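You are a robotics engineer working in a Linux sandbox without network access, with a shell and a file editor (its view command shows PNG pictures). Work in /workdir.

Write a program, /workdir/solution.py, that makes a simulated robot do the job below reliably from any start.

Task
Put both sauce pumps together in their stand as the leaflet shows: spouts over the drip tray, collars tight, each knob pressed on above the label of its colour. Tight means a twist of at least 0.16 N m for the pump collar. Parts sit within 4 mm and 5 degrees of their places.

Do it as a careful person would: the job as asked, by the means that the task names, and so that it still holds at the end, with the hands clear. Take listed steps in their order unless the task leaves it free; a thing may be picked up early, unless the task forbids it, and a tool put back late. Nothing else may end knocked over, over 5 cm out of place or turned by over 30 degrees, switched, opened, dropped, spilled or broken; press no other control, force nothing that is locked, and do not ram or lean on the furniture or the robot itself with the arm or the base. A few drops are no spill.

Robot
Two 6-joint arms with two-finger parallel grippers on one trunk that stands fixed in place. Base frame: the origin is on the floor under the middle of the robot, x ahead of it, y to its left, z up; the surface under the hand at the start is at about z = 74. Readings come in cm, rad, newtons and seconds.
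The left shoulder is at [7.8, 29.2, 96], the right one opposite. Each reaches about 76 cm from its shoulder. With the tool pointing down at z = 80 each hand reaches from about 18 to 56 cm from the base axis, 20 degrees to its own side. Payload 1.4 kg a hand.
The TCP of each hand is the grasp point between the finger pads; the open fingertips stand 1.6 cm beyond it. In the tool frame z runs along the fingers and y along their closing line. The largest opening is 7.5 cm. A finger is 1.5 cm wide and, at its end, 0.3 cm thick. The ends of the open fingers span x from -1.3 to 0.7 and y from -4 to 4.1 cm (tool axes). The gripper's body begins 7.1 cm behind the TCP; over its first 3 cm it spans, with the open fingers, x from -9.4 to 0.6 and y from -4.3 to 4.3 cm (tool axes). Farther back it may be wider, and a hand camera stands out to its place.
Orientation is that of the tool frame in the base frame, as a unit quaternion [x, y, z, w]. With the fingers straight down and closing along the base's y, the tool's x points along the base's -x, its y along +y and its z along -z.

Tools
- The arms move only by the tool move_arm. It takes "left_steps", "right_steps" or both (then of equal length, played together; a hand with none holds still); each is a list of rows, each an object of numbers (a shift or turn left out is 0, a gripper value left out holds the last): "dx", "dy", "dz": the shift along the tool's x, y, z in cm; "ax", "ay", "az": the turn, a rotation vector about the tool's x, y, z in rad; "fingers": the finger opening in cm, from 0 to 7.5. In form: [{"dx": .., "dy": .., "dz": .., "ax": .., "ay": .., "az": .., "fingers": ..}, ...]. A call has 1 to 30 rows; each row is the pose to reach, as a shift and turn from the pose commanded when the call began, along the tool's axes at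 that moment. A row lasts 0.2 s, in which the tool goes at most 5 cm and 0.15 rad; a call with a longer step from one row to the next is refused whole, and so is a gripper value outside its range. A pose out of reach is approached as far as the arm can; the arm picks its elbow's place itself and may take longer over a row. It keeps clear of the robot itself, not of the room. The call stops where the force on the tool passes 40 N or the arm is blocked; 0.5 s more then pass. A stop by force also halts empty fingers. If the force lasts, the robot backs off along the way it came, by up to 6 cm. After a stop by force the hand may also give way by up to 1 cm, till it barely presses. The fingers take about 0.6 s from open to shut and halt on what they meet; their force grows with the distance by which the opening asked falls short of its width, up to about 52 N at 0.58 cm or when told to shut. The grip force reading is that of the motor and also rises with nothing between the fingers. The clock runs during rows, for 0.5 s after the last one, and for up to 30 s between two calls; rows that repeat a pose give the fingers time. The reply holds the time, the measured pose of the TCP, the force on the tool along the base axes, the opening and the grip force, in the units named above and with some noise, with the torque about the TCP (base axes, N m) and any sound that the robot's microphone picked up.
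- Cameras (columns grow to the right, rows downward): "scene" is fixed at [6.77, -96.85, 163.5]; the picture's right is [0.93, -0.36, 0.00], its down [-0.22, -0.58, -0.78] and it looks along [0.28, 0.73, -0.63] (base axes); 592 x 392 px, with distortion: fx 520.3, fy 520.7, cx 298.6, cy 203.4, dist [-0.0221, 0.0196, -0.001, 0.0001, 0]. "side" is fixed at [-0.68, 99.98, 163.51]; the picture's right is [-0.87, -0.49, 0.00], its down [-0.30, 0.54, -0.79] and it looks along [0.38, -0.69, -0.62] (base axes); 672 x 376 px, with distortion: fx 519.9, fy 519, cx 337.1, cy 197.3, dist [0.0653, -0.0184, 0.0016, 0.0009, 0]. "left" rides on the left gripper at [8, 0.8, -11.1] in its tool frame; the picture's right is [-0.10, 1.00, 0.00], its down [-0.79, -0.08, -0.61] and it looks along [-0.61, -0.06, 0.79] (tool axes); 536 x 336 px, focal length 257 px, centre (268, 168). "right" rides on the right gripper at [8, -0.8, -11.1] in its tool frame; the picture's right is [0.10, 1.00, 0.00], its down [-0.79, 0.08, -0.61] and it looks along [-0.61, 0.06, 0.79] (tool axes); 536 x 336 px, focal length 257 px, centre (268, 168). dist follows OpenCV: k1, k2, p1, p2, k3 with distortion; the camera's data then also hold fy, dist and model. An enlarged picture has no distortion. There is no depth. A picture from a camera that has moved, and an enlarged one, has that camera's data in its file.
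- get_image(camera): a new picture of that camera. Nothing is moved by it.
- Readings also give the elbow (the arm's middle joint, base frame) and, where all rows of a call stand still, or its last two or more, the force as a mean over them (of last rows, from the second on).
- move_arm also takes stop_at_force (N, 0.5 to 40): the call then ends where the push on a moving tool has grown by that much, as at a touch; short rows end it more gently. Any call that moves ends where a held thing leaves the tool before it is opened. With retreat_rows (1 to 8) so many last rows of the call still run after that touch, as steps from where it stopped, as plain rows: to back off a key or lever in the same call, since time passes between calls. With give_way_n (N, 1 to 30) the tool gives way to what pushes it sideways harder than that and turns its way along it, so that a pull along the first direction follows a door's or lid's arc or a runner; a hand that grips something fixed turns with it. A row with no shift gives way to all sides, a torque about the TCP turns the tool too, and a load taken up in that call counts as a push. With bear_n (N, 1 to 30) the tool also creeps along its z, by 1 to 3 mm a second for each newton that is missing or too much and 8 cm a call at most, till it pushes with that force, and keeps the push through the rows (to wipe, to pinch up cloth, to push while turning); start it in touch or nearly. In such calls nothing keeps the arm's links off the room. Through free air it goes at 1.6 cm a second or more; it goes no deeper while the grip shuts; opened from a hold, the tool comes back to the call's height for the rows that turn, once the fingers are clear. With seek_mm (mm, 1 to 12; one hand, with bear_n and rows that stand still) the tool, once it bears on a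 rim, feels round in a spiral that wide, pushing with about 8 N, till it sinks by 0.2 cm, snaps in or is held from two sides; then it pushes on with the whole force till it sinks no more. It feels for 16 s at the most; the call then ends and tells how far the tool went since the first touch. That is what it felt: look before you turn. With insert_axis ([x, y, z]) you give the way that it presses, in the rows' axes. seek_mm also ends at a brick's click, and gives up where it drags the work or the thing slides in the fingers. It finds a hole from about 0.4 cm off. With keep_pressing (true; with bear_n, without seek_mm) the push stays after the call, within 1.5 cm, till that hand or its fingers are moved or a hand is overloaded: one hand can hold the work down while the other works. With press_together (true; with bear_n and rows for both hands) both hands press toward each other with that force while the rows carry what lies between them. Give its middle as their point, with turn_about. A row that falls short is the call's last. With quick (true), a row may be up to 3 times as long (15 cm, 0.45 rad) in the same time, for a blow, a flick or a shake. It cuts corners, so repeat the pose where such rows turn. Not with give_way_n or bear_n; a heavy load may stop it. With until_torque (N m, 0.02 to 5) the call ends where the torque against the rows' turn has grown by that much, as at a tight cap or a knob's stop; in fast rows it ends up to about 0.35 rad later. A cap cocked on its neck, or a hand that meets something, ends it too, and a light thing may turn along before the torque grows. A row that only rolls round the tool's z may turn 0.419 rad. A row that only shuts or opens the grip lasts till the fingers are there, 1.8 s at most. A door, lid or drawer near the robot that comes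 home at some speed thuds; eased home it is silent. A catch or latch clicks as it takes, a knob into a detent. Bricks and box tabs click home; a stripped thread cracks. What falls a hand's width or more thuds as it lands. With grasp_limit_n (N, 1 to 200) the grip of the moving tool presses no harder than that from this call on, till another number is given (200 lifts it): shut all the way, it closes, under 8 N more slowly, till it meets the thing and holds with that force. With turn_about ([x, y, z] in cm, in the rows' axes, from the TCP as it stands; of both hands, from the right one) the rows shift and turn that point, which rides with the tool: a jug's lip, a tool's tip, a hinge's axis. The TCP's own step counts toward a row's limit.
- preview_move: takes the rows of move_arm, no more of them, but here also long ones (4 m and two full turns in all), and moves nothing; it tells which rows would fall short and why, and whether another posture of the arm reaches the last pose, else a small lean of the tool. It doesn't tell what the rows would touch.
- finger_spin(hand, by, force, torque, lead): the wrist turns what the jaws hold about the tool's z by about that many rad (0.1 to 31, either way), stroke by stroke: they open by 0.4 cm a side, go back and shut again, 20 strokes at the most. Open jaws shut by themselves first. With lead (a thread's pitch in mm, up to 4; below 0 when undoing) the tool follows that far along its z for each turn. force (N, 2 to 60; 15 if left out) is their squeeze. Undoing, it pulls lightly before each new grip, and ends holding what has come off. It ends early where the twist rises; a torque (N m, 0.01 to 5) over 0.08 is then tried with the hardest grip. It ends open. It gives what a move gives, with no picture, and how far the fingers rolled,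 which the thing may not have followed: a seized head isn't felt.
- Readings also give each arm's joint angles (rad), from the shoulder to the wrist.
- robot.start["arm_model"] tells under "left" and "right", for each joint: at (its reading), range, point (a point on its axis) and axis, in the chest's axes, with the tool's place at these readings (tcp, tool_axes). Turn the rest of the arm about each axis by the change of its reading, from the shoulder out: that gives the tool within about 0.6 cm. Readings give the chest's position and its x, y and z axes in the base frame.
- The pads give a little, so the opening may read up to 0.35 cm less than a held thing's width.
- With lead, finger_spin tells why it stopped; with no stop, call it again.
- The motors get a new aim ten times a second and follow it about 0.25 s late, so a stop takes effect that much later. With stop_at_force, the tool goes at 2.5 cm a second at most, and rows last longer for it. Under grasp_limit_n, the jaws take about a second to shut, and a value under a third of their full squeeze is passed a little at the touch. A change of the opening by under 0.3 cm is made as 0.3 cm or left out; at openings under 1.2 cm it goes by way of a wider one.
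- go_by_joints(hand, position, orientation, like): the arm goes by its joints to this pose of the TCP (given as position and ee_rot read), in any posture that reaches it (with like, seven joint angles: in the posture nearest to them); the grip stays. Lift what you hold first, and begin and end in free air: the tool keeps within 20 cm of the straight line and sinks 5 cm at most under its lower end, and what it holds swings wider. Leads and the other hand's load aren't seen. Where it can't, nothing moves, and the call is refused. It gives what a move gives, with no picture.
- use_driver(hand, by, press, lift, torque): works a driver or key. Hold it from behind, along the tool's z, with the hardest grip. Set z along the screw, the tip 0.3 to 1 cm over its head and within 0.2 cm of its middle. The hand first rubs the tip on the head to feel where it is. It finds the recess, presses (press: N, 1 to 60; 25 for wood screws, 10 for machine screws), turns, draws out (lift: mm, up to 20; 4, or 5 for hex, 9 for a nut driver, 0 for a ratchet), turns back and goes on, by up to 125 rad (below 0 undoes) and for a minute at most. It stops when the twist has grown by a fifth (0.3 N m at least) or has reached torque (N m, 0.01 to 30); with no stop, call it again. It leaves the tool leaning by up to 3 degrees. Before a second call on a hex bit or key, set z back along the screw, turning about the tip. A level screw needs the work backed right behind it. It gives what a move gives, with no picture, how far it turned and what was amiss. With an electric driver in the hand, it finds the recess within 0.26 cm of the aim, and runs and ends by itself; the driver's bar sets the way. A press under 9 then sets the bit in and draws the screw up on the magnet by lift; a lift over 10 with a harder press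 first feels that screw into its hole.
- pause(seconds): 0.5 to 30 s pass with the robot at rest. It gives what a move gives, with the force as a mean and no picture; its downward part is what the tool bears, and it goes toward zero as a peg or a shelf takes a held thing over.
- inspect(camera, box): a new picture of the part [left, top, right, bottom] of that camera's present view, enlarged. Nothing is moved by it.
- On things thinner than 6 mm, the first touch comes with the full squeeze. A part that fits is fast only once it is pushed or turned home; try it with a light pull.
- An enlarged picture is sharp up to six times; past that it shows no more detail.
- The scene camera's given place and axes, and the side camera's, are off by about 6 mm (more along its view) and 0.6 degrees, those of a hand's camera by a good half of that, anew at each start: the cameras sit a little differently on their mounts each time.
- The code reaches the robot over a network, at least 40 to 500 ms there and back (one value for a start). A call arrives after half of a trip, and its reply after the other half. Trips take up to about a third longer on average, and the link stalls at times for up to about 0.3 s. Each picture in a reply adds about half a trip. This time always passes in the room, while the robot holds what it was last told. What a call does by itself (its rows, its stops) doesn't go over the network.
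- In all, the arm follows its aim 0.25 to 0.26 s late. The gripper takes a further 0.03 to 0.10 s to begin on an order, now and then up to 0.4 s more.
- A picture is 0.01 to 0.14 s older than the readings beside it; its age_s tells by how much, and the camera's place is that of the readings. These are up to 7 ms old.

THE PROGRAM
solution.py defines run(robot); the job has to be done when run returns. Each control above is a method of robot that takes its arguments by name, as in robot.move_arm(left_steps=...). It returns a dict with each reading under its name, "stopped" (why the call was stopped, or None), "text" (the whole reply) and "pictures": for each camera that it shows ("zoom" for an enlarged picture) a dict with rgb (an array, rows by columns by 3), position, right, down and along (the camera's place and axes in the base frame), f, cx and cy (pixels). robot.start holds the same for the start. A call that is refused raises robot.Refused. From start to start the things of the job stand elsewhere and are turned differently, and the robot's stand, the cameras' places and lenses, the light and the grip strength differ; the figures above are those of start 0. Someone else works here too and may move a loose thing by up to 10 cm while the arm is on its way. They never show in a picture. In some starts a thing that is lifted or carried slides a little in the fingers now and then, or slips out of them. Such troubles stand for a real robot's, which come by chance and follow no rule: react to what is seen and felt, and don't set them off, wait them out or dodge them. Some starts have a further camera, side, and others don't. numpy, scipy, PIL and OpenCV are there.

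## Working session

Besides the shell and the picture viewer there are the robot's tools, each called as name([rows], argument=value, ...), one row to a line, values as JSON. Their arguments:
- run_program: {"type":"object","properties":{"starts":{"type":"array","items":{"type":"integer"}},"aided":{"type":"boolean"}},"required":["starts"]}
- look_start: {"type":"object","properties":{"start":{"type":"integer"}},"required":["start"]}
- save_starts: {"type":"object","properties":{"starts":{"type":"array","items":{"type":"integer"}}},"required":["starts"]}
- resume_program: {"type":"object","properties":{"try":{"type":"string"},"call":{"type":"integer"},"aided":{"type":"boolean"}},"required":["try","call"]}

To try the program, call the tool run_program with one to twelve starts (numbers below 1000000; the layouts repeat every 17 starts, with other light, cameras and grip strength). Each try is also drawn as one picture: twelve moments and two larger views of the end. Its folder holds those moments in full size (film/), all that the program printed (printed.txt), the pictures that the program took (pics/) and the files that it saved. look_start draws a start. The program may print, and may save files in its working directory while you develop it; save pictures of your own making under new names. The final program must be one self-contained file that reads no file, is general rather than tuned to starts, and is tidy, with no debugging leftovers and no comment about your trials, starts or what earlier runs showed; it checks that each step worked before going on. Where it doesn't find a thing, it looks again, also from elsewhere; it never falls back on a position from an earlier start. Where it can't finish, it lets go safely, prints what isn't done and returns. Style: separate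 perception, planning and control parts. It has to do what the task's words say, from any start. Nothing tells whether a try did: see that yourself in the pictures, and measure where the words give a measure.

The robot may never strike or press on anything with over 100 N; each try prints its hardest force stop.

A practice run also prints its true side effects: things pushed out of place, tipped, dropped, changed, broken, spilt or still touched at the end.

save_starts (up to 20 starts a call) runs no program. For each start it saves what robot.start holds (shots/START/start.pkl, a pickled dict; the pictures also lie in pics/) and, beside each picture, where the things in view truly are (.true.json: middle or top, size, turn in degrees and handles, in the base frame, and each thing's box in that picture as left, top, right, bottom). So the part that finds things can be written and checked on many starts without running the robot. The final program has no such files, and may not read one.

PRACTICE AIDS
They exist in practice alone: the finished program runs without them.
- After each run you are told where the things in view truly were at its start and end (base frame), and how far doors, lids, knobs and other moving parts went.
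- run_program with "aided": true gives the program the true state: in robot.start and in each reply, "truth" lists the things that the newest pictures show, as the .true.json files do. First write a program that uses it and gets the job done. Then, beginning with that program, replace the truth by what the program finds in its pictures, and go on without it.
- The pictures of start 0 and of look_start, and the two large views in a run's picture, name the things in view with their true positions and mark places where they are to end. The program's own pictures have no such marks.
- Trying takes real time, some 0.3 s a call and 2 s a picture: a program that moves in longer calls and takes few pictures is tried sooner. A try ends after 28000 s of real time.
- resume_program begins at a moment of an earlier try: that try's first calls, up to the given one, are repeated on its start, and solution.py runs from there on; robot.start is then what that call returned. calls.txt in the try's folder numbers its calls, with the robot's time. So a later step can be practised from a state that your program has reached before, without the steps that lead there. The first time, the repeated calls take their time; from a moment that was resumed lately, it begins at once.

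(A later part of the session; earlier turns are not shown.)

```bash
cd /workdir; cat src/d_vision.py src/e_belief.py
```

```text
from b_shapes import *  # build:drop

# ---------------------------------------------------------------- perception: pictures and edges

DIRECTIONS = 8


class Picture:
    """An undistorted picture with its lens, and the edges in it."""

    def __init__(self, data):
        self.rgb = np.asarray(data["rgb"])
        self.f = float(data["f"])
        self.centre = np.array([data["cx"] - 0.5, data["cy"] - 0.5])
        self.size = np.array(self.rgb.shape[1::-1])
        u, _, vt = np.linalg.svd(np.column_stack([data["right"], data["down"], data["along"]]))
        self.stated = pose(data["position"], u @ vt)
        self.smooth = cv2.GaussianBlur(self.rgb.astype(np.float32), (0, 0), 0.8)
        dx, dy = (cv2.Sobel(self.smooth, cv2.CV_32F, *order, scale=1 / 8) for order in ((1, 0), (0, 1)))
        self.tensor = [(a * b).mean(2) for a, b in ((dx, dx), (dx, dy), (dy, dy))]
        self.grain = 0.6 + 1.5 * float(np.sqrt(np.percentile((self.tensor[0] + self.tensor[2])[::3, ::3], 30)))
        self.maps = {}

    def pixels(self, local):
        return self.centre + self.f * local[..., :2] / np.maximum(local[..., 2:], 1e-3)

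    def inside(self, pixels, border=2):
        return np.all((pixels > border) & (pixels < self.size - 1 - border), axis=-1)

    def strength(self, slope):
        """Edge slope on a scale from 0 to 1, so that faint edges count nearly as much as strong ones."""
        return slope ** 2 / (slope ** 2 + (2 * self.grain) ** 2)

    def edge_map(self, spread):
        """For each direction, how much each pixel lies on an edge across it, less what is usual nearby."""
        if spread not in self.maps:
            if 0 not in self.maps:
                self.maps[0] = self.thin_edges()
            layers = self.maps[0]
            if spread:
                near = cv2.getStructuringElement(cv2.MORPH_ELLIPSE, (2 * spread - 1,) * 2)
                layers = [cv2.GaussianBlur(cv2.dilate(layer, near), (0, 0), 0.7 * spread) for layer in layers]
                layers = [layer - 0.7 * cv2.blur(layer, (8 * spread + 13,) * 2) for layer in layers]
            self.maps[spread] = np.array(layers)
        return self.maps[spread]

    def thin_edges(self):
        xx, xy, yy = self.tensor
        angle = 0.5 * np.arctan2(2 * xy, xx - yy)
        slope = np.sqrt(np.hypot(xx - yy, 2 * xy))
        u, v = np.meshgrid(*(np.arange(n, dtype=np.float32) for n in self.size))
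        du, dv = np.cos(angle), np.sin(angle)
        crest = slope >= np.maximum(*(cv2.remap(slope, u + s * du, v + s * dv, cv2.INTER_LINEAR) for s in (-1, 1)))
        value = cv2.dilate(crest.astype(np.float32), np.ones((2, 2), np.uint8)) * self.strength(slope)
        return np.array([value * np.clip(3 * np.cos(2 * angle - 2 * k * math.pi / DIRECTIONS) - 1.8, 0, 1)
                         for k in range(DIRECTIONS)], np.float32)

    def edge_score(self, pixels, normals, spread):
        """The edge map's value at these pixels; 0 outside the picture."""
        direction = np.rint(np.arctan2(normals[..., 1], normals[..., 0]) * DIRECTIONS / math.pi).astype(int) % DIRECTIONS
        u, v = (np.rint(pixels[..., k]).astype(int) for k in (0, 1))
        ok = (u >= 0) & (u < self.size[0]) & (v >= 0) & (v < self.size[1])
        return self.edge_map(spread)[direction, v * ok, u * ok] * ok

    def nearest_edges(self, pixels, normals, room, reach):
        """How far along each normal, within its room, the likeliest edge lies, and how strong it is."""
        steps = np.arange(-math.ceil(2 * reach) - 2, math.ceil(2 * reach) + 2.1, 0.5)
        along = np.stack([-normals[:, 1], normals[:, 0]], 1)
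        profile = 0
        for side in (-1.2, 0, 1.2):
            at = ((pixels + side * along)[:, None] + steps[:, None] * normals[:, None]).astype(np.float32)
            profile = profile + cv2.remap(self.smooth, at[..., 0], at[..., 1], cv2.INTER_LINEAR,
                                          borderMode=cv2.BORDER_REPLICATE) / 3
        slope = np.sqrt(((profile[:, 3:] - profile[:, :-3]) ** 2).mean(2)) / 1.5
        before, here, after = slope[:, :-2], slope[:, 1:-1], slope[:, 2:]
        offset = (steps[1:-4] + 0.75) + 0.25 * (after - before) / np.maximum(2 * here - before - after, 1e-6)
        allowed = (offset > -room[:, :1]) & (offset < room[:, 1:])
        strength = self.strength(here) * ((here >= before) & (here > after) & allowed)
        best = np.argmax(strength * here ** 0.25 * np.exp(-0.5 * np.minimum((offset / reach) ** 2, 50)), axis=1)
        rows = np.arange(len(best))
        strength = strength[rows, best]
        return np.where(strength > 0, offset[rows, best], 0), strength


class Outline:
    """The edges of one thing that a camera can see."""

    def __init__(self, picture, camera, shape, place, blockers=(), spacing=3.0):
        self.picture = picture
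        eye = apply(inverse(place), camera[:3, 3])
        self.points, self.tangents, self.runs, self.spacing = shape.outline(eye)
        self.project(inverse(camera) @ place)
        self.all_runs = len(self.points)
        self.index = np.arange(len(self.points))
        self.keep(picture.inside(self.pixels) & (self.local[:, 2] > 2) & (self.length > 0.15))
        cells = np.column_stack([self.runs, np.floor(self.pixels / spacing)]).astype(np.int64) @ [1 << 24, 1 << 12, 1]
        self.keep(np.sort(np.unique(cells, return_index=True)[1]))
        self.keep(~shape.hides(eye, self.points))
        self.unblocked = len(self.points)
        for other, where in blockers:
            if len(self.points):
                into = inverse(where)
                self.keep(~other.hides(apply(into, camera[:3, 3]), apply(into @ place, self.points)))
        self.gaps = self.gaps_to_neighbours(spacing)

    def gaps_to_neighbours(self, least):
        """Pixels to the next edge that runs alongside, against and with each normal."""
        (u, v), (nu, nv) = self.pixels.T.astype(np.float32), self.normals.T.astype(np.float32)
        du, dv = u - u[:, None], v - v[:, None]
        parallel = nu * nu[:, None] + nv * nv[:, None]
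        alongside = (np.abs(parallel) > 0.8) & (self.runs != self.runs[:, None])
        parallel = np.where(alongside, parallel, 1)
        across = (du * nu + dv * nv) / parallel
        span = np.maximum(least, 0.6 * self.spacing * self.length * self.picture.f / self.local[:, 2])
        alongside &= np.abs((dv * nu[:, None] - du * nv[:, None]) / parallel) < span
        alongside &= np.abs(across) > 0.4
        return np.column_stack([np.where(alongside & (s * across > 0), s * across, 99).min(1, initial=99) for s in (-1, 1)])

    def match(self, reach):
        """Offsets to the picture's edges, their strength, and the doubt from edges too close to tell apart."""
        offset, strength = self.picture.nearest_edges(self.pixels, self.normals, np.maximum(0.55 * self.gaps, 1.0), reach)
        crowding = self.gaps.min(1)
        return offset, strength, np.where(crowding < 4, 0.5 * np.minimum(crowding, 4.5 - crowding), 0)

    def __len__(self):
        return len(self.points)

    def keep(self, which):
        for name in ("points", "tangents", "runs", "spacing", "local", "pixels", "normals", "length", "index"):
            setattr(self, name, getattr(self, name)[which])

    def project(self, into_camera):
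        self.local = apply(into_camera, self.points)
        self.pixels = self.picture.pixels(self.local)
        t = self.tangents @ into_camera[:3, :3].T
        along = t[:, :2] - self.local[:, :2] * t[:, 2:] / np.maximum(self.local[:, 2:], 1e-3)
        self.length = np.hypot(along[:, 0], along[:, 1])
        self.normals = np.stack([-along[:, 1], along[:, 0]], 1) / np.maximum(self.length, 1e-9)[:, None]

    def motion(self, camera):
        """Pixels moved (points, 2, 6) per twist of the thing, given about the base frame's origin."""
        x, y, z = self.local.T
        lens = np.stack([np.stack([1 / z, 0 * z, -x / z ** 2], 1), np.stack([0 * z, 1 / z, -y / z ** 2], 1)], 1)
        shift = self.picture.f * lens @ camera[:3, :3].T
        return np.concatenate([shift, np.cross(apply(camera, self.local)[:, None], shift)], 2)
from d_vision import *  # build:drop

# ---------------------------------------------------------------- perception: the joint estimate


def twist_about(origin, axes=np.eye(3)):
    """From a shift and a turn about origin (along axes) to a twist about the base frame's origin."""
    lever = np.cross(origin, axes.T).T
    return np.block([[axes, lever], [np.zeros((3, 3)), axes]])


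def nudged(T, change):
    return pose(T[:3, 3] + change[:3], rot(change[3:]) @ T[:3, :3])


class Belief:
    """One Gaussian over all that is uncertain: things, cameras and the arms' hidden errors.

    A member has a value and a method nudge(change); its error has a slot in the covariance.
    """

    def __init__(self):
        self.slots, self.cov = {}, np.zeros((0, 0))
        self.random = np.random.default_rng(0)

    def add(self, member, sigmas):
        n, m = len(self.cov), len(sigmas)
        self.slots[member] = slice(n, n + m)
        self.cov = np.pad(self.cov, (0, m))
        self.loosen(member, sigmas)

    def loosen(self, member, sigmas):
        slot = self.slots[member]
        self.cov[slot, slot] += np.diag(np.square(sigmas))

    def redefine(self, member, matrix, sigmas):
        """The member's error becomes matrix times the present errors, plus fresh noise."""
        slot = self.slots[member]
        rows = matrix @ self.cov
        self.cov[slot, :], self.cov[:, slot] = rows, rows.T
        self.cov[slot, slot] = rows @ matrix.T
        self.loosen(member, sigmas)

    def forget(self, member, sigmas):
        self.redefine(member, np.zeros((len(sigmas), len(self.cov))), sigmas)

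    def spread_over(self, member, block):
        matrix = np.zeros((len(block), len(self.cov)))
        matrix[:, self.slots[member]] = block
        return matrix

    def save(self):
        return {member: member.value.copy() for member in self.slots}, self.cov.copy()

    def restore(self, saved, change=None):
        values, cov = saved
        self.cov = cov.copy()
        for member, slot in self.slots.items():
            member.value = values[member].copy()
            if change is not None and change[slot].any():
                member.nudge(change[slot])

    def measure(self, matrix, residual, sigmas):
        """Take in that matrix times the errors was found to be residual."""
        gain = np.linalg.solve(matrix @ self.cov @ matrix.T + np.diag(np.square(sigmas)), matrix @ self.cov).T
        self.restore(self.save(), gain @ residual)
        self.cov -= gain @ matrix @ self.cov
        self.cov = (self.cov + self.cov.T) / 2


class Placed:
    """Something with an uncertain pose, in the base frame or in that of a carrier."""

    def __init__(self, belief, T, sigmas, carrier=None):
        self.belief, self.value, self.carrier = belief, T.copy(), carrier
        belief.add(self, sigmas)

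    @property
    def T(self):
        return self.value if self.carrier is None else self.carrier.T @ self.value

    @property
    def position(self):
        return self.T[:3, 3]

    def nudge(self, change):
        self.value = nudged(self.value, change)

    def twist(self):
        """How the errors in the belief move it."""
        if self.carrier is None:
            return self.belief.spread_over(self, twist_about(self.position))
        return self.carrier.twist() + self.belief.spread_over(self, twist_about(self.position, self.carrier.T[:3, :3]))

    def jolt(self, frame, sigmas):
        """It may have shifted along, and turned about, the axes of frame."""
        slot, axes = self.belief.slots[self], np.eye(3) if self.carrier is None else self.carrier.T[:3, :3]
        root = np.linalg.solve(twist_about(self.position, axes), twist_about(frame[:3, 3], frame[:3, :3])) * sigmas
        self.belief.cov[slot, slot] += root @ root.T

    def motion_in(self, other, frame):
        """How the errors move it against another member (None: the room), along and about the axes of frame."""
        twist = self.twist() if other is None else self.twist() - other.twist()
        return np.linalg.solve(twist_about(frame[:3, 3], frame[:3, :3]), twist)

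    def doubt(self, other, frame):
        motion = self.motion_in(other, frame)
        return np.sqrt(np.maximum(((motion @ self.belief.cov) * motion).sum(1), 0))

    def hand_to(self, carrier, sigmas):
        """Let it ride with another carrier (None: the room) from where it is now."""
        T, twist = self.T, self.twist()
        frame = np.eye(4) if carrier is None else carrier.T
        if carrier is not None:
            twist = twist - carrier.twist()
        self.value, self.carrier = inverse(frame) @ T, carrier
        self.belief.redefine(self, np.linalg.solve(twist_about(T[:3, 3], frame[:3, :3]), twist), sigmas)


class Alignment:
    """Fits the belief to the edges that one picture shows of some things."""

    MODEL_ERROR = 0.025
    SPREADS = (16, 8, 4, 2, 1)

    def __init__(self, belief, picture, camera, things, blockers):
        self.belief, self.picture, self.camera, self.blockers = belief, picture, camera, blockers
        self.things = list(things)
        self.prior = belief.save()
        self.change = np.zeros(len(belief.cov))
        self.trace()
        self.support, self.surprise, self.score = {}, 0.0, 0.0

    def trace(self):
        around = [(b, b.shape, b.T) for b in self.blockers]
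        traced = {t: Outline(self.picture, self.camera.T, t.shape, t.T, [(s, T) for b, s, T in around if b is not t])
                  for t in self.things}
        self.outlines = {t: outline for t, outline in traced.items() if len(outline) >= 6}

    def move_to(self, change):
        self.change = change
        self.belief.restore(self.prior, change)
        into = inverse(self.camera.T)
        for thing, outline in self.outlines.items():
            outline.project(into @ thing.T)

    def gather(self, name):
        return np.concatenate([getattr(outline, name) for outline in self.outlines.values()])

    def twists(self):
        own = self.camera.twist()
        return [thing.twist() - own for thing in self.outlines]

    def search(self, widest):
        """Try many poses within the prior, from coarse to fine, and move to the best."""
        values, vectors = np.linalg.eigh(self.prior[1])
        root = vectors[:, values > 1e-12] * np.sqrt(values[values > 1e-12])
        camera = self.camera.T
        motion = np.concatenate([o.motion(camera) @ (twist @ root) for o, twist in zip(self.outlines.values(), self.twists())])
        chosen = np.sort(self.belief.random.permutation(len(motion))[:220])
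        motion, pixels, normals = motion[chosen], self.gather("pixels")[chosen], self.gather("normals")[chosen]
        _, sizes, modes = np.linalg.svd(motion.reshape(-1, root.shape[1]) / math.sqrt(len(motion)), full_matrices=False)
        count = min(8, int((sizes > 0.7).sum()))
        if count == 0:
            return 0.0
        sizes, modes = sizes[:count], modes[:count]
        motion = (motion @ modes.T).reshape(-1, count).T.astype(np.float32)
        here = modes @ np.linalg.lstsq(root, self.change, rcond=None)[0]
        weight = 40 * min(1.0, len(pixels) / 120) ** 0.5
        best, width = np.zeros((1, count)), np.minimum(1.5, widest / sizes)
        for spread in [s for s in self.SPREADS if s <= max(1, min(widest, sizes[0]) / 2)] + [1]:
            tries = best[self.belief.random.integers(len(best), size=900)]
            tries = np.vstack([best, tries + width * self.belief.random.normal(size=tries.shape)])
            moved = pixels + (tries.astype(np.float32) @ motion).reshape(len(tries), -1, 2)
            score = weight * self.picture.edge_score(moved, normals, spread).mean(1) - 0.25 * ((tries + here) ** 2).sum(1)
            best = self.distinct(tries[np.argsort(-score)[:80]], sizes / spread)
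            width = np.minimum(0.7, 0.6 * spread / sizes)
        self.move_to(self.change + root @ modes.T @ best[0])
        return float(np.linalg.norm(best[0] * sizes))

    @staticmethod
    def distinct(ranked, scale, most=6):
        kept = [ranked[0]]
        for candidate in ranked[1:]:
            if len(kept) < most and np.linalg.norm((np.array(kept) - candidate) * scale, axis=1).min() > 1.0:
                kept.append(candidate)
        return np.array(kept)

    def step(self, reach):
        """One robust Gauss-Newton step towards the nearest edges."""
        n = len(self.change)
        information, pull, camera = np.zeros((n, n)), np.zeros(n), self.camera.T
        for (thing, outline), twist in zip(self.outlines.items(), self.twists()):
            offset, strength, doubt = outline.match(reach)
            scale = self.picture.f / outline.local[:, 2]
            tolerance = np.maximum(0.7 * reach, 1.5 * self.MODEL_ERROR * scale)
            trust = strength / (1 + (offset / tolerance) ** 2) ** 2
            company = np.bincount(outline.runs, trust)[outline.runs]
            weight = trust / (0.3 + company * (0.04 + doubt ** 2 + (self.MODEL_ERROR * scale) ** 2))
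            rows = np.einsum("ni,nij->nj", outline.normals, outline.motion(camera))
            information += twist.T @ ((rows.T * weight) @ rows) @ twist
            pull += twist.T @ (rows.T @ (weight * offset))
            self.support[thing] = float(np.mean(strength * (np.abs(offset) < np.maximum(1.2, 0.05 * scale))))
        cov = self.prior[1]
        blend_in = np.linalg.inv(np.eye(n) + information @ cov)
        dual = blend_in @ (pull + information @ self.change)
        self.move_to(cov @ dual)
        self.surprise = math.sqrt(max(0.0, dual @ self.change))
        self.posterior = (cov @ blend_in + blend_in.T @ cov) / 2

    def run(self, widest=200.0):
        for _ in range(2):
            if not self.outlines:
                return self
            moved = self.search(widest)
            if moved > 3:
                self.trace()
            if moved < 10:
                break
            widest = 0.25 * moved + 2
        for reach in (3.0, 2.0, 1.5, 1.2, 1.2) if self.outlines else ():
            self.step(reach)
        if self.outlines:
            self.score = float(np.average([self.support[t] for t in self.outlines], weights=[len(o) for o in self.outlines.values()]))
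        return self

    def accept(self):
        self.belief.cov = self.posterior

    def reject(self):
        self.belief.restore(self.prior)
```

```bash
cd /workdir; cat src/f_world.py src/i_control.py src/j_skills.py
```

```text
from c_parts import *  # build:drop
from e_belief import *  # build:drop

# ---------------------------------------------------------------- perception: the world

HANDS = {"left": 1, "right": -1}
OPEN = 7.5


class Hand:
    """Where a hand truly is, from its readings and the arm's hidden errors.

    The errors are: the place of the base, and for each joint an offset, a sag under load, a gain and some play.
    """

    PLAY = np.array([0.001, 0.0013, 0.0013, 0.001, 0.001, 0.001])
    SIGMAS = np.concatenate([[0.9, 0.6, 0.2, 0.006, 0.01, 0.005], [0.008, 0.008, 0.008, 0.04, 0.035, 0.055],
                             [0, 0.0007, 0.0007, 0.01, 0.01, 0.01], [0.003] * 6, PLAY])

    def __init__(self, belief, name, start):
        self.belief, self.name, self.side = belief, name, HANDS[name]
        self.kinematics = Kinematics(start["arm_model"][name], start["chest position"], start["chest axes"])
        self.value, self.q, self.opening = np.zeros(30), None, OPEN
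        belief.add(self, self.SIGMAS)
        self.read(start)

    def read(self, reply):
        q = np.array(reply[self.name + "_joint angles"], float)[Kinematics.MOVING]
        if self.q is not None:
            kept = np.concatenate([np.ones(24), np.exp(-np.abs(q - self.q) / 0.03)])
            self.value = self.value * kept
            self.belief.redefine(self, self.belief.spread_over(self, np.diag(kept)), self.SIGMAS * np.sqrt(1.00001 - kept ** 2))
        self.q, self.opening, self.known = q, float(reply[self.name + "_opening"]), None
        self.nominal = self.kinematics.forward(q)
        self.rounding = pose(self.nominal[:3, :3].T @ (reply[self.name + "_position"] - self.nominal[:3, 3]))
        self.terms = self.error_terms(q)

    def error_terms(self, q):
        return np.array([np.ones(6), self.kinematics.load(q), q - self.kinematics.at, np.ones(6)])

    def base(self):
        at = pose(self.kinematics.base)
        return nudged(at, self.value[:6]) @ inverse(at)

    def true_joints(self, q, terms):
        return q + (self.value[6:].reshape(4, 6) * terms).sum(0)

    def pose_at(self, q):
        return self.base() @ self.kinematics.forward(self.true_joints(q, self.error_terms(q)))

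    def joints_for(self, T):
        """The readings at which the hand truly has this pose; None if it is too far."""
        true = self.kinematics.inverse(inverse(self.base()) @ T)
        return None if true is None else 2 * true - self.true_joints(true, self.error_terms(true))

    def solved(self):
        if self.known is None or not np.array_equal(self.known[0], self.value):
            q, base = self.true_joints(self.q, self.terms), self.base()
            points, axes, T = self.kinematics.joints_in_space(q)
            points, axes = apply(base, points), axes @ base[:3, :3].T
            self.known = self.value.copy(), base @ T @ self.rounding, np.vstack([np.cross(points, axes).T, axes.T]), points
        return self.known[1:]

    @property
    def T(self):
        return self.solved()[0]

    @property
    def shape(self):
        return hand_shape(round(self.opening, 1), self.side, 0.12)

    def nudge(self, change):
        self.value = self.value + change

    def twist(self):
        joints = self.solved()[1]
        return self.belief.spread_over(self, np.hstack([twist_about(self.kinematics.base)] + [joints * t for t in self.terms]))

    def links(self, q=None):
        """The arm, roughly, in the base frame: as it is, or as it would be at the readings q."""
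        T, _, p = self.solved() if q is None else self.kinematics.joints_in_space(q)[::-1]
        wrist, lens = apply(T, self.kinematics.wrist_in_tool), apply(T, LENS + [0.6, 0.8 * self.side, -1.6])
        return Body(Shape([rod(p[0], p[1] + UP, 5, ""), rod(p[1], p[2], 4.5, ""), rod(p[2] + 3 * UP, p[3], 5, ""),
                           rod(p[3], wrist, 4.2, ""), rod(wrist, 2.2 * p[4] - 1.2 * wrist, 3.6, ""),
                           rod(lens, lens + UP, 1.2, "")]), np.eye(4))


class Body:
    def __init__(self, shape, T):
        self.shape, self.T = shape, T


class Thing(Placed):
    def __init__(self, belief, kind, T, sigmas, colour=None):
        super().__init__(belief, T, sigmas)
        self.kind, self.shape, self.colour = kind, SHAPES[kind], colour
        self.name = kind if colour is None else f"{colour} {kind}"

    def points(self):
        return apply(self.T, self.shape.surface(2.0))


class Camera(Placed):
    def __init__(self, belief, name, data, hand=None):
        picture = Picture(data)
        self.name, self.f, self.centre, self.size = name, picture.f, picture.centre, picture.size
        if hand is None:
            super().__init__(belief, picture.stated, [0.7] * 3 + [0.009] * 3)
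        else:
            self.mount = inverse(hand.nominal @ hand.rounding) @ picture.stated
            super().__init__(belief, self.mount, [0.2] * 3 + [0.005] * 3, hand)
            self.jolt(self.T, [0.15, 0.15, 0.5, 0, 0, 0])

    def frame(self, points=None, most=6.0):
        """The box of the picture that holds these points, or None if they are out of view."""
        if points is None:
            return [0.0, 0.0, *map(float, self.size)]
        local = apply(inverse(self.T), points)
        local = local[local[:, 2] > 2]
        pixels = self.centre + 0.5 + self.f * local[:, :2] / local[:, 2:]
        if np.all((pixels > 0) & (pixels < self.size), axis=1).sum() < 0.25 * len(points):
            return None
        low, high = np.maximum(pixels.min(0), 0), np.minimum(pixels.max(0), self.size)
        half = self.size / 2 * np.clip((1.1 * (high - low) / self.size).max(), 1 / most, 1)
        middle = np.clip((low + high) / 2, half, self.size - half)
        return [float(v) for v in np.clip(np.concatenate([middle - half, middle + half]), 0, np.tile(self.size, 2))]


class World:
    """All that is known of the scene, kept up to date by fitting it to pictures."""

    def __init__(self, robot):
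        self.robot, self.belief = robot, Belief()
        self.hands = {name: Hand(self.belief, name, robot.start) for name in HANDS}
        self.cameras = {name: Camera(self.belief, name, data, self.hands.get(name))
                        for name, data in robot.start["pictures"].items()}
        self.things, self.clutter = [], []

    def read(self, reply):
        for hand in self.hands.values():
            hand.read(reply)

    def add(self, kind, T, sigmas, colour=None):
        self.things.append(Thing(self.belief, kind, T, sigmas, colour))
        return self.things[-1]

    def of_kind(self, *kinds):
        return [thing for thing in self.things if thing.kind in kinds]

    def blockers(self):
        return self.things + self.clutter + list(self.hands.values()) + [hand.links() for hand in self.hands.values()]

    def picture(self, camera, box):
        picture = Picture(self.robot.inspect(camera=camera.name, box=box)["pictures"]["zoom"])
        hand = camera.carrier
        if hand is not None:
            hand.rounding, hand.known = inverse(hand.nominal) @ picture.stated @ inverse(camera.mount), None
        return picture

    def fit(self, camera, picture, things, widest=200.0):
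        """Fit the belief to a picture; returns how well each thing's edges were met."""
        alignment = Alignment(self.belief, picture, camera, things, self.blockers()).run(widest)
        good = alignment.score > 0.3 and alignment.surprise < 7
        self.note(camera, alignment, good)  # build:drop
        if not good:
            alignment.reject()
            return {thing: 0.0 for thing in alignment.support}
        alignment.accept()
        return alignment.support

    def note(self, camera, alignment, good):  # build:drop
        pass  # build:drop

    def look(self, camera, points, things):
        box = camera.frame(points)
        return {} if box is None else self.fit(camera, self.picture(camera, box), things)

    def find_fingers(self, hand):
        """Fit the hand's camera to its own open fingers."""
        camera = self.cameras[hand.name]
        fingers = Rider(finger_edges(hand.opening), hand)
        picture = self.picture(camera, camera.frame(apply(hand.T, [(0, y, z) for y in (-6, 6) for z in (-3.5, 3.5)])))
        alignment = Alignment(self.belief, picture, camera, [fingers], []).run()
        self.note(camera, alignment, alignment.score > 0.6)  # build:drop
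        if alignment.score > 0.6:
            alignment.accept()
        else:
            alignment.reject()
        return alignment.score > 0.6


class Rider:
    """A shape that is fixed to a hand."""

    def __init__(self, shape, hand):
        self.shape, self.hand, self.twist = shape, hand, hand.twist

    @property
    def T(self):
        return self.hand.T
from h_planning import *  # build:drop

# ---------------------------------------------------------------- control


class Trouble(Exception):
    """A step did not work as planned."""


class Arm:
    """Drives one soft arm so that its hand gets to true poses.

    The command is the wanted joint readings, plus a learnt bias against sag, plus the offset that makes the
    joints' springs give a wanted force. A small tremor keeps the joints from sticking.
    """

    STIFFNESS = np.array([80.0, 80.0, 80.0, 10.0, 10.0, 10.0])
    TREMOR = np.array([9, 21, -19, 21, 12, 12]) / 1000
    SLACK = np.array([1.2, 4.5, 1.5, 1.5, 1.2, 1.2]) / 1000

    def __init__(self, world, hand):
        self.world, self.hand, self.kinematics = world, hand, hand.kinematics
        self.command, self.bias, self.lead = hand.q.copy(), np.zeros(6), np.zeros(6)
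        self.reply = world.robot.start

    def send(self, commands, fingers=None, **options):
        """Play these joint commands, a row each. Returns whether all rows ran."""
        for first in range(0, len(commands), 30):
            rows, start = [], inverse(self.kinematics.forward(self.command))
            for q in commands[first:first + 30]:
                step = start @ self.kinematics.forward(q)
                rows.append(dict(zip(("dx", "dy", "dz", "ax", "ay", "az"), map(float, [*step[:3, 3], *rotvec(step)]))))
                if fingers is not None:
                    rows[-1]["fingers"] = float(fingers)
            self.reply = self.world.robot.move_arm(**{self.hand.name + "_steps": rows}, **options)
            self.world.read(self.reply)
            self.command = self.hand.q.copy() if self.reply["stopped"] else q
            if self.reply["stopped"]:
                return False
        return True

    def paced(self, path, speed):
        """Commands along a joint path at up to speed (cm a row), easing in and out."""
        path = np.vstack([self.command, path])
        poses = [self.kinematics.forward(q) for q in path]
        lengths = np.array([max(d, 30 * a, 1e-6) for d, a in map(gap, poses, poses[1:])])
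        along = np.concatenate([[0], np.cumsum(lengths)])
        s = np.linspace(0, 1, 2 + int(1.25 * along[-1] / speed))[1:]
        s = s - 0.25 * np.sin(2 * math.pi * s) / (2 * math.pi)
        return np.column_stack([np.interp(s * along[-1], along, column) for column in path.T])

    def offset_for(self, q, wrench, at):
        """The command offset with which the hand exerts wrench (N, N m) at the point at."""
        points, axes, _ = self.kinematics.joints_in_space(q)
        return (np.cross(axes, at - points) @ wrench[:3] / 100 + axes @ wrench[3:]) / self.STIFFNESS

    def shiver(self, commands, strength=1.0):
        """The commands with the tremor laid over them; it dies away at the last one."""
        sizes = np.concatenate([[0.5], np.full(len(commands) - 1, 0.9), np.linspace(1, 0.3, 7), [0]])
        commands = np.vstack([commands] + [commands[-1]] * 8)
        return commands + (sizes * (-1.0) ** np.arange(len(sizes))[::-1])[:, None] * strength * self.TREMOR

    def error(self, goal, point):
        """How far a point (tool frame) is from where goal would have it, and the turn that is missing."""
        T = self.hand.T
        return apply(goal, point) - apply(T, point), rotvec(goal[:3, :3] @ T[:3, :3].T)

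    def joints_for(self, goal):
        q = self.hand.joints_for(goal)
        if self.kinematics.margin(q) < 0:
            raise Trouble("a pose is out of reach")
        return q

    def travel(self, goal, held=None, fingers=None):
        path = plan_path(self.world, self.hand, goal, held)
        if path is None:
            raise Trouble("there is no free way for the hand")
        self.lean_towards(path[-1] - path[max(-4, -len(path))])
        if not self.send(self.paced(np.array(path) + self.bias, 2.5 if held else 3.5), fingers):
            raise Trouble("the arm met something on its way")

    def lean_towards(self, change):
        self.lead = np.where(np.abs(change) > 0.0016, self.SLACK * np.sign(change), self.lead)

    def glide(self, goal, speed=0.5, fingers=None, tremor=1.0, wrench=None, at=None):
        """Go straight to the goal, slowly; with a wrench, exert it there on the point at."""
        path = straight_path(self.hand, self.hand.T, goal)
        if path is None:
            raise Trouble("a pose is out of reach")
        self.lean_towards(path[-1] - self.hand.q)
        offset = 0 if wrench is None else self.offset_for(path[-1], np.array(wrench, float), at)
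        commands = self.paced(np.array(path) + self.bias + self.lead + offset, speed)
        return self.send(self.shiver(commands, tremor) if np.any(tremor) else commands, fingers)

    def bear(self, goal, newtons, at):
        return self.glide(goal, 0.3, wrench=(0, 0, -newtons, 0, 0, 0), at=at)

    def learn(self, goal, gain=0.5):
        self.bias += gain * np.clip(self.joints_for(goal) - self.hand.q, -0.015, 0.015)

    def settle(self, goal, point=(0, 0, 0), within=0.08, rounds=6):
        """Move on in free air until the point (tool frame) is near its place. Returns what is left."""
        for k in range(rounds + 1):
            shift, turn = self.error(goal, point)
            miss = max(np.linalg.norm(shift * [1, 1, 0.4]), 5 * np.linalg.norm(turn))
            self.trace(k, shift, turn, miss)  # build:drop
            if miss < within or k == rounds:
                return miss
            off = np.abs(self.joints_for(goal) - self.hand.q) / self.TREMOR
            self.glide(goal, tremor=np.clip(off / 0.12, 0.3, 1) if k else 1.0)
            self.learn(goal)

    def trace(self, *what):  # build:drop
        pass  # build:drop

    def set_fingers(self, opening, limit=200.0):
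        self.send([self.command] * 3, opening, grasp_limit_n=limit)
from i_control import *  # build:drop

# ---------------------------------------------------------------- skills: taking, fitting and letting go


def parked_poses(world, hand):
    """Poses out of the way with the camera on the stand; those that hide least from the fixed cameras first."""
    stand, ranked = world.of_kind("stand")[0], []
    points = around(stand.T, 8, 5, 18)
    for bearing, reach, height in ((0.15, 20, 96), (0.6, 22, 96), (0.55, 30, 98), (1.1, 24, 96)):
        position = hand.kinematics.base + reach * np.array([math.cos(bearing), hand.side * math.sin(bearing), 0])
        position[2] = height
        toward = stand.position - position
        T = pose(position, tool_rotation(math.atan2(toward[1], toward[0]) + 0.15 * bearing * hand.side, 0.87))
        q = hand.joints_for(T)
        if hand.kinematics.margin(q) > 0.06:
            hidden = sum(hand.links(q).shape.hides(camera.position, points).mean()
                         for camera in world.cameras.values() if camera.carrier is None)
            ranked.append((hidden + 0.1 * abs(bearing - 0.6), T))
    return [T for _, T in sorted(ranked, key=lambda pair: pair[0])]


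def around(frame, radius, low, high):
    return apply(frame, [(x, y, z) for x in (-radius, radius) for y in (-radius, radius) for z in (low, high)])


class Worker:
    def __init__(self, world):
        self.world = world
        self.arms = {hand: Arm(world, hand) for hand in world.hands.values()}

    def log(self, *what):  # build:drop
        pass  # build:drop

    def park(self, hand):
        goal = parked_poses(self.world, hand)[0]
        if gap(goal, hand.T)[0] > 4:
            self.arms[hand].travel(goal)

    def watch(self, hand, points, things, others=True):
        """Look at the points with the hand's own camera, and with the others. Returns each thing's supports."""
        seen = {thing: [] for thing in things}
        for camera in sorted(self.world.cameras.values(), key=lambda c: c.carrier is not hand):
            if others or camera.carrier is hand:
                for thing, support in self.world.look(camera, points, things).items():
                    seen[thing].append(support)
        return seen

    def take(self, thing, hand, grasp):
        world, arm, hold = self.world, self.arms[hand], grasp.hold
        for other in self.arms:
            if other is not hand:
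                self.park(other)
        rise = thing.points()[:, 2].max() - thing.position[2] - hold.tips + 2.0
        arm.travel(shifted(thing.T @ grasp.tool, rise * UP), fingers=hold.opening)
        thing.jolt(flat_pose(*thing.position), [0.1, 0.1, 0, 0, 0, 0.01 * bool(thing.shape.period)])
        if max(self.watch(hand, thing.points(), world.things, others=False)[thing], default=0) < 0.4:
            raise Trouble(f"the {thing.name} is not where it was")
        arm.settle(shifted(thing.T @ grasp.tool, rise * UP), within=0.15, rounds=3)
        arm.glide(thing.T @ grasp.tool)
        self.watch(hand, thing.points(), [thing], others=False)
        arm.settle(thing.T @ grasp.tool, within=0.1, rounds=4)
        arm.set_fingers(0)
        self.log("closed", hand.opening, arm.reply[hand.name + "_finger_force"])  # build:drop
        if not -0.4 < hand.opening - hold.width < 0.2:
            raise Trouble(f"the fingers missed the {thing.name}")
        self.attach(thing, hand, grasp)
        arm.glide(shifted(hand.T, 4 * UP), 1.0, tremor=0)

    def attach(self, thing, hand, grasp):
        """The pads have centred and squared the thing."""
        thing.hand_to(hand, np.zeros(6))
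        pads = hand.T @ pose(PAD)
        thing.jolt(pads, [0.06, 0.3, 0.06, 0.05, 0.012, 0.05])
        upright = hand.T[:3, :3].T @ UP
        into = thing.value
        side = apply(into, [*grasp.hold.at, grasp.contact[2, 3]])[1]
        rows = thing.motion_in(hand, pads)
        matrix, residual = [rows[1], np.cross(into[:3, 2], [0, 1, 0]) @ rows[3:]], [-side, -into[1, 2]]
        if grasp.hold.headings:
            matrix.append(np.cross(into[:3, 0], [0, 1, 0]) @ rows[3:])
            residual.append(-into[1, 0])
        self.world.belief.measure(np.array(matrix), np.array(residual), [0.04, 0.012, 0.015][:len(matrix)])

    def tool_for(self, thing, goal, heading):
        """The hand's pose that puts the held thing at goal; a round thing is turned for the hand's heading."""
        tool = goal @ inverse(thing.value)
        if thing.shape.period == 0:
            turn = heading - math.atan2(-tool[0, 1], tool[1, 1])
            tool = goal @ flat_pose(0, 0, 0, turn) @ inverse(thing.value)
        return tool

    def let_go(self, thing, hand, hold, support, sigmas):
        arm = self.arms[hand]
        thing.hand_to(support, np.zeros(6))
        arm.set_fingers(hold.opening)
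        thing.jolt(thing.T, sigmas)
        rise = thing.points()[:, 2].max() - thing.position[2] - hold.tips + 2.0
        arm.glide(shifted(hand.T, rise * UP), 0.8)
```

```bash
cd /workdir; cat src/h_planning.py
```

```text
from f_world import *  # build:drop

# ---------------------------------------------------------------- planning: room for the hand


class Relief:
    """The height of all that stands on the table, grown by several margins."""

    CELL, CORNER, CELLS = 0.25, np.array([5.0, -80.0]), np.array([400, 640])
    MARGINS = (0.1, 0.3, 0.6, 1.0, 1.8)

    def __init__(self, world, without=(), extra=()):
        bodies = [t for t in world.things if t not in without and not in_hand(t)] + world.clutter + list(extra)
        height = np.zeros(self.CELLS, np.float32)
        for body in bodies:
            points = apply(body.T, body.shape.surface(0.2 if body.shape.radius < 18 else 0.4))
            np.maximum.at(height, self.cells(points), points[:, 2])
        self.layers, self.costs = [], {}
        for margin in self.MARGINS:
            size = 2 * int(margin / self.CELL) + 1
            self.layers.append(cv2.dilate(height, cv2.getStructuringElement(cv2.MORPH_ELLIPSE, (size, size))))
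        self.room, self.table = None, world.table

    def cells(self, points):
        return tuple(np.clip(((points[:, :2] - self.CORNER) / self.CELL).astype(int), 0, self.CELLS - 1).T)

    def table_room(self):
        """For each cell, how far the bare table reaches round it."""
        if self.room is None:
            bare = (self.layers[1] < TABLE) & self.table
            self.room = self.CELL * cv2.distanceTransform(bare.astype(np.uint8), cv2.DIST_L2, 5)
        return self.room

    def headroom(self, points, level):
        """For each point, how high it is over whatever stands within that level's margin."""
        return points[:, 2] - self.layers[level][self.cells(points)]

    def clearance(self, points, may_skim):
        """The widest margin that the points keep; those marked may pass close over things."""
        cells, kept = self.cells(points), 0.0
        for margin, layer in zip(self.MARGINS, self.layers):
            if np.any(points[:, 2] - np.where(may_skim, 0.05, margin) < np.maximum(layer[cells], TABLE)):
                break
            kept = margin
        return kept


def in_hand(thing):
    while isinstance(thing, Thing):
        thing = thing.carrier
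    return thing is not None


@functools.lru_cache(maxsize=64)
def hand_cloud(opening, side):
    """Points on the hand, densest at the fingertips."""
    shape = hand_shape(opening, side)
    fine, coarse = shape.surface(0.3), shape.surface(0.9)
    return np.vstack([fine[fine[:, 2] > -1.5], coarse[coarse[:, 2] <= -1.5]])


def arm_spheres(hand, q):
    """Centres of spheres, 5 cm in radius, that cover the forearm, the wrist and the hand."""
    p, _, T = hand.kinematics.joints_in_space(q)
    s = np.linspace(0, 1, 6)[:, None]
    return np.vstack([p[2] + s * (p[3] - p[2]), p[4], apply(T, [(-4.4, 0, -17), (-4.4, 0, -10), (-3, 0, -4), (6, 0, -11)])])


BALL = 5 * unit([(x, y, -z) for x in (-1, 0, 1) for y in (-1, 0, 1) for z in (0.1, 1)])


def arm_cloud(hand, q):
    return (arm_spheres(hand, q)[:8, None] + BALL).reshape(-1, 3)


def ease(hand, T):
    """How comfortably the arm takes this pose: the least room, in rad, that a joint has left."""
    kinematics = hand.kinematics
    q = kinematics.inverse(T)
    if q is None:
        return -1.0
    return min(kinematics.margin(q), 0.5 * (q[2] - kinematics.stretched) - 0.1)


# ---------------------------------------------------------------- planning: grasps


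class Hold:
    """A way to hold a kind of thing.

    The pads close on the vertical line through at, and the fingertips reach down to the height tips.
    headings are the directions, in the thing's frame, in which the hand may lean; None means any.
    """

    def __init__(self, at, tips, width, opening, headings=None):
        self.at, self.tips, self.width, self.opening, self.headings = at, tips, width, opening, headings


PAD = np.array([-0.45, 0.0, 0.35])
HOLDS = {
    "tray": [Hold((x, 0), 0.6, 0.38, 2.0, (heading,)) for heading, x in ((0, -0.4), (math.pi, 0.4))],
    "jar": [Hold((0, y), 5.7, 0.3, 2.2, (0, math.pi)) for y in (-4.33, 4.33)],
    "lid": [Hold((NECK_X, 0), 1.35, 3.5, 5.2)],
    "barrel": [Hold((0, 0), 8.85, 3.38, 5.2)],
    "plunger": [Hold((0, 0), 11.0, 1.02, 3.0)],
    "collar": [Hold((0, 0), 0.55, 4.6, 6.2)],
    "knob": [Hold((0, 0), 1.2, 3.8, 5.6)],
}


class Grasp:
    """A hold with the hand's heading and pitch; tool is the hand's pose in the thing's frame."""

    def __init__(self, hold, heading, pitch):
        self.hold, self.heading, self.pitch = hold, heading, pitch
        R = tool_rotation(heading, pitch)
        position = np.append(hold.at, 0) - R @ PAD
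        position[2] = hold.tips + 1.6 * math.cos(pitch) + 0.45 * math.sin(pitch)
        self.tool = pose(position, R)
        self.contact = self.tool @ pose(PAD)


@functools.lru_cache(maxsize=None)
def grasps_for(kind, pitch):
    """All grasps at this pitch in which the hand itself keeps off the thing."""
    shape, found = SHAPES[kind], []
    for hold in HOLDS[kind]:
        for heading in hold.headings or np.radians(np.arange(0, 360, 10)):
            grasp = Grasp(hold, heading, pitch)
            if shape.period == 0 and found or all(
                    shape.distance(apply(grasp.tool, cloud[(cloud[:, 2] < depth)])).min() > room
                    for cloud, depth, room in ((hand_cloud(hold.opening, 1), 2, 0.15), (hand_cloud(hold.width, -1), -3.5, 0.05),
                                               (hand_cloud(hold.opening, -1), -6, 0.5))):
                found.append(grasp)
    return found


def grasp_cost(hand, relief, T, hold, rise):
    """What speaks against the hand being at T with this hold and going straight up from there; inf if it can't."""
    room = min(ease(hand, T), ease(hand, shifted(T, rise * UP)))
    if room < 0.04:
        return math.inf
    cloud = hand_cloud(hold.opening, hand.side)
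    clearance = relief.clearance(apply(T, cloud), cloud[:, 2] > -0.5)
    if clearance == 0:
        return math.inf
    q = hand.kinematics.inverse(T)
    if relief.headroom(arm_cloud(hand, q), -1).min() < 0:
        return math.inf
    return 0.6 / clearance + 0.35 / min(room, 0.45) + 0.4 * abs(q[4] - math.pi / 2)


PITCHES = [math.radians(p) for p in range(10, 72, 4)]


class Transfer:
    """One hand takes a thing with the grasp pick and sets it down at goal with the grasp place."""

    def __init__(self, cost, hand=None, pick=None, place=None, goal=None):
        self.cost, self.hand, self.pick, self.place, self.goal = cost, hand, pick, place, goal


class Station:
    """A pose of a thing, with the cost of each grasp on it there."""

    def __init__(self, kind, T, relief, rise):
        self.kind, self.T, self.relief, self.rise, self.costs = kind, T, relief, rise, {}

    def options(self, hand, pitch):
        if (hand, pitch) not in self.costs:
            self.costs[hand, pitch] = np.array([self.cost(hand, grasp) for grasp in grasps_for(self.kind, pitch)])
        return self.costs[hand, pitch]

    def cost(self, hand, grasp):
        T, known = self.T @ grasp.tool, self.relief.costs
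        key = hand, grasp.hold, self.rise, np.rint(T * 97).astype(int).tobytes()
        if key not in known:
            known[key] = grasp_cost(hand, self.relief, T, grasp.hold, self.rise)
        return known[key]


def best_transfer(hands, source, targets, pitches=PITCHES):
    best = Transfer(math.inf)
    for hand in hands:
        for pitch in pitches:
            grasps, picks = grasps_for(source.kind, pitch), source.options(hand, pitch)
            if not np.isfinite(picks).any():
                continue
            for target in targets:
                places = target.options(hand, pitch)
                if SHAPES[source.kind].period == 0:
                    i, j = picks.argmin(), places.argmin()
                else:
                    i = j = (picks + places).argmin()
                cost = picks[i] + places[j] + 4 * (pitch - 0.65) ** 2
                if cost < best.cost:
                    best = Transfer(cost, hand, grasps[i], grasps[j], target.T)
    return best


def table_spots(world, thing, relief, most=8):
    """Roomy places on the table where the thing can be set down for a new grip, at several turns."""
    grid = np.array([(x, y, TABLE) for x in np.arange(33, 66, 1.5) for y in np.arange(-42, 43, 1.5)])
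    room = relief.table_room()[relief.cells(grid)]
    at, period = HOLDS[thing.kind][0].at if thing.kind == "lid" else (0, 0), thing.shape.period
    yaws = np.arange(0, period - 0.01, math.radians(20 if period > 4 else 15)) if period else [0.0]
    cloud, spots = thing.shape.surface(1.0), []
    merit = np.minimum(room, thing.shape.radius + 6) - 0.08 * np.abs(grid[:, 0] - 47)
    for _ in range(most):
        k = merit.argmax()
        if room[k] < 3.5:
            break
        poses = [flat_pose(*grid[k], yaw) @ pose((-at[0], -at[1], 0)) for yaw in yaws]
        spots += [Station(thing.kind, T, relief, 6) for T in poses
                  if relief.table_room()[relief.cells(apply(T, cloud))].min() > 1.2]
        merit[np.linalg.norm(grid - grid[k], axis=1) < 9] = -99
    return spots


def best_route(world, thing, targets):
    """The cheapest chain of transfers that brings the thing to one of the targets; empty if there is none."""
    hands, relief = list(world.hands.values()), targets[0].relief
    source = Station(thing.kind, thing.T, relief, 6)
    route = [best_transfer(hands, source, targets)]
    cost = route[0].cost
    if cost > 5.5:
        spots = table_spots(world, thing, relief)
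        firsts = [best_transfer(hands, source, [spot]) for spot in spots]
        for spot, first in sorted(zip(spots, firsts), key=lambda pair: pair[1].cost):
            if first.cost + 2.5 < cost:
                last = best_transfer(hands, spot, targets)
                if first.cost + last.cost + 0.5 < cost:
                    route, cost = [first, last], first.cost + last.cost + 0.5
    return route if math.isfinite(cost) else []


# ---------------------------------------------------------------- planning: paths


def joint_line(a, b, step=0.05):
    return [a + s * (b - a) for s in np.linspace(0, 1, 2 + int(np.abs(b - a).max() / step))[1:]]


def straight_path(hand, start, end, step=1.0):
    """Joint readings that take the hand along a straight line, or None."""
    distance, angle = gap(start, end)
    path = [hand.joints_for(blend(start, end, s)) for s in np.linspace(0, 1, 2 + int(max(distance, 25 * angle) / step))[1:]]
    return None if any(hand.kinematics.margin(q) < 0.005 for q in path) else path


def plan_path(world, hand, goal, held=None):
    """Up, across and down to the goal, clear of everything; None if there is no such way."""
    relief = Relief(world)
    cloud = hand_shape(round(hand.opening), hand.side).surface(1.6)
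    if held is not None:
        cloud = np.vstack([cloud, apply(held.value, held.shape.surface(1.2))])
    others = np.vstack([arm_spheres(other, other.q) for other in world.hands.values() if other is not hand])
    apart = lambda q: np.linalg.norm(arm_spheres(hand, q)[:, None] - others, axis=2).min()
    least = min(11.5, apart(hand.q) - 1)

    def free(q):
        points = np.vstack([apply(hand.pose_at(q), cloud), arm_cloud(hand, q)])
        return points[:, 2].min() > TABLE + 2 and relief.headroom(points, -1).min() > 1.5 and apart(q) > least

    def ladder(T):
        rungs = [[hand.joints_for(T)]]
        for height in range(2, 32, 2):
            q = hand.joints_for(shifted(T, height * UP))
            if hand.kinematics.margin(q) < 0.02:
                break
            rungs.append(rungs[-1] + [q])
        return [rung for rung in rungs if free(rung[-1])]

    if hand.kinematics.margin(hand.joints_for(goal)) < 0.005:
        return None
    ups, downs = ladder(hand.T), ladder(goal)
    pairs = [(ups[min(k, len(ups) - 1)], downs[min(k, len(downs) - 1)]) for k in (0, 1, 2, 4, 6, 9, 15)] if ups and downs else []
    for arch in (0, 0.25, 0.5, 0.8):
        for up, down in pairs:
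            across = joint_line(up[-1], down[-1], 0.03)
            bow = arch * np.sin(np.linspace(0, math.pi, len(across) + 1)[1:]) ** 0.7
            across = [q + b * np.array([0, -0.8, 0, 0.3, 0, 0]) for q, b in zip(across, np.nan_to_num(bow))]
            if all(hand.kinematics.margin(q) > 0.01 and free(q) for q in across):
                return up[1:] + across + down[-2::-1]
    return None
```

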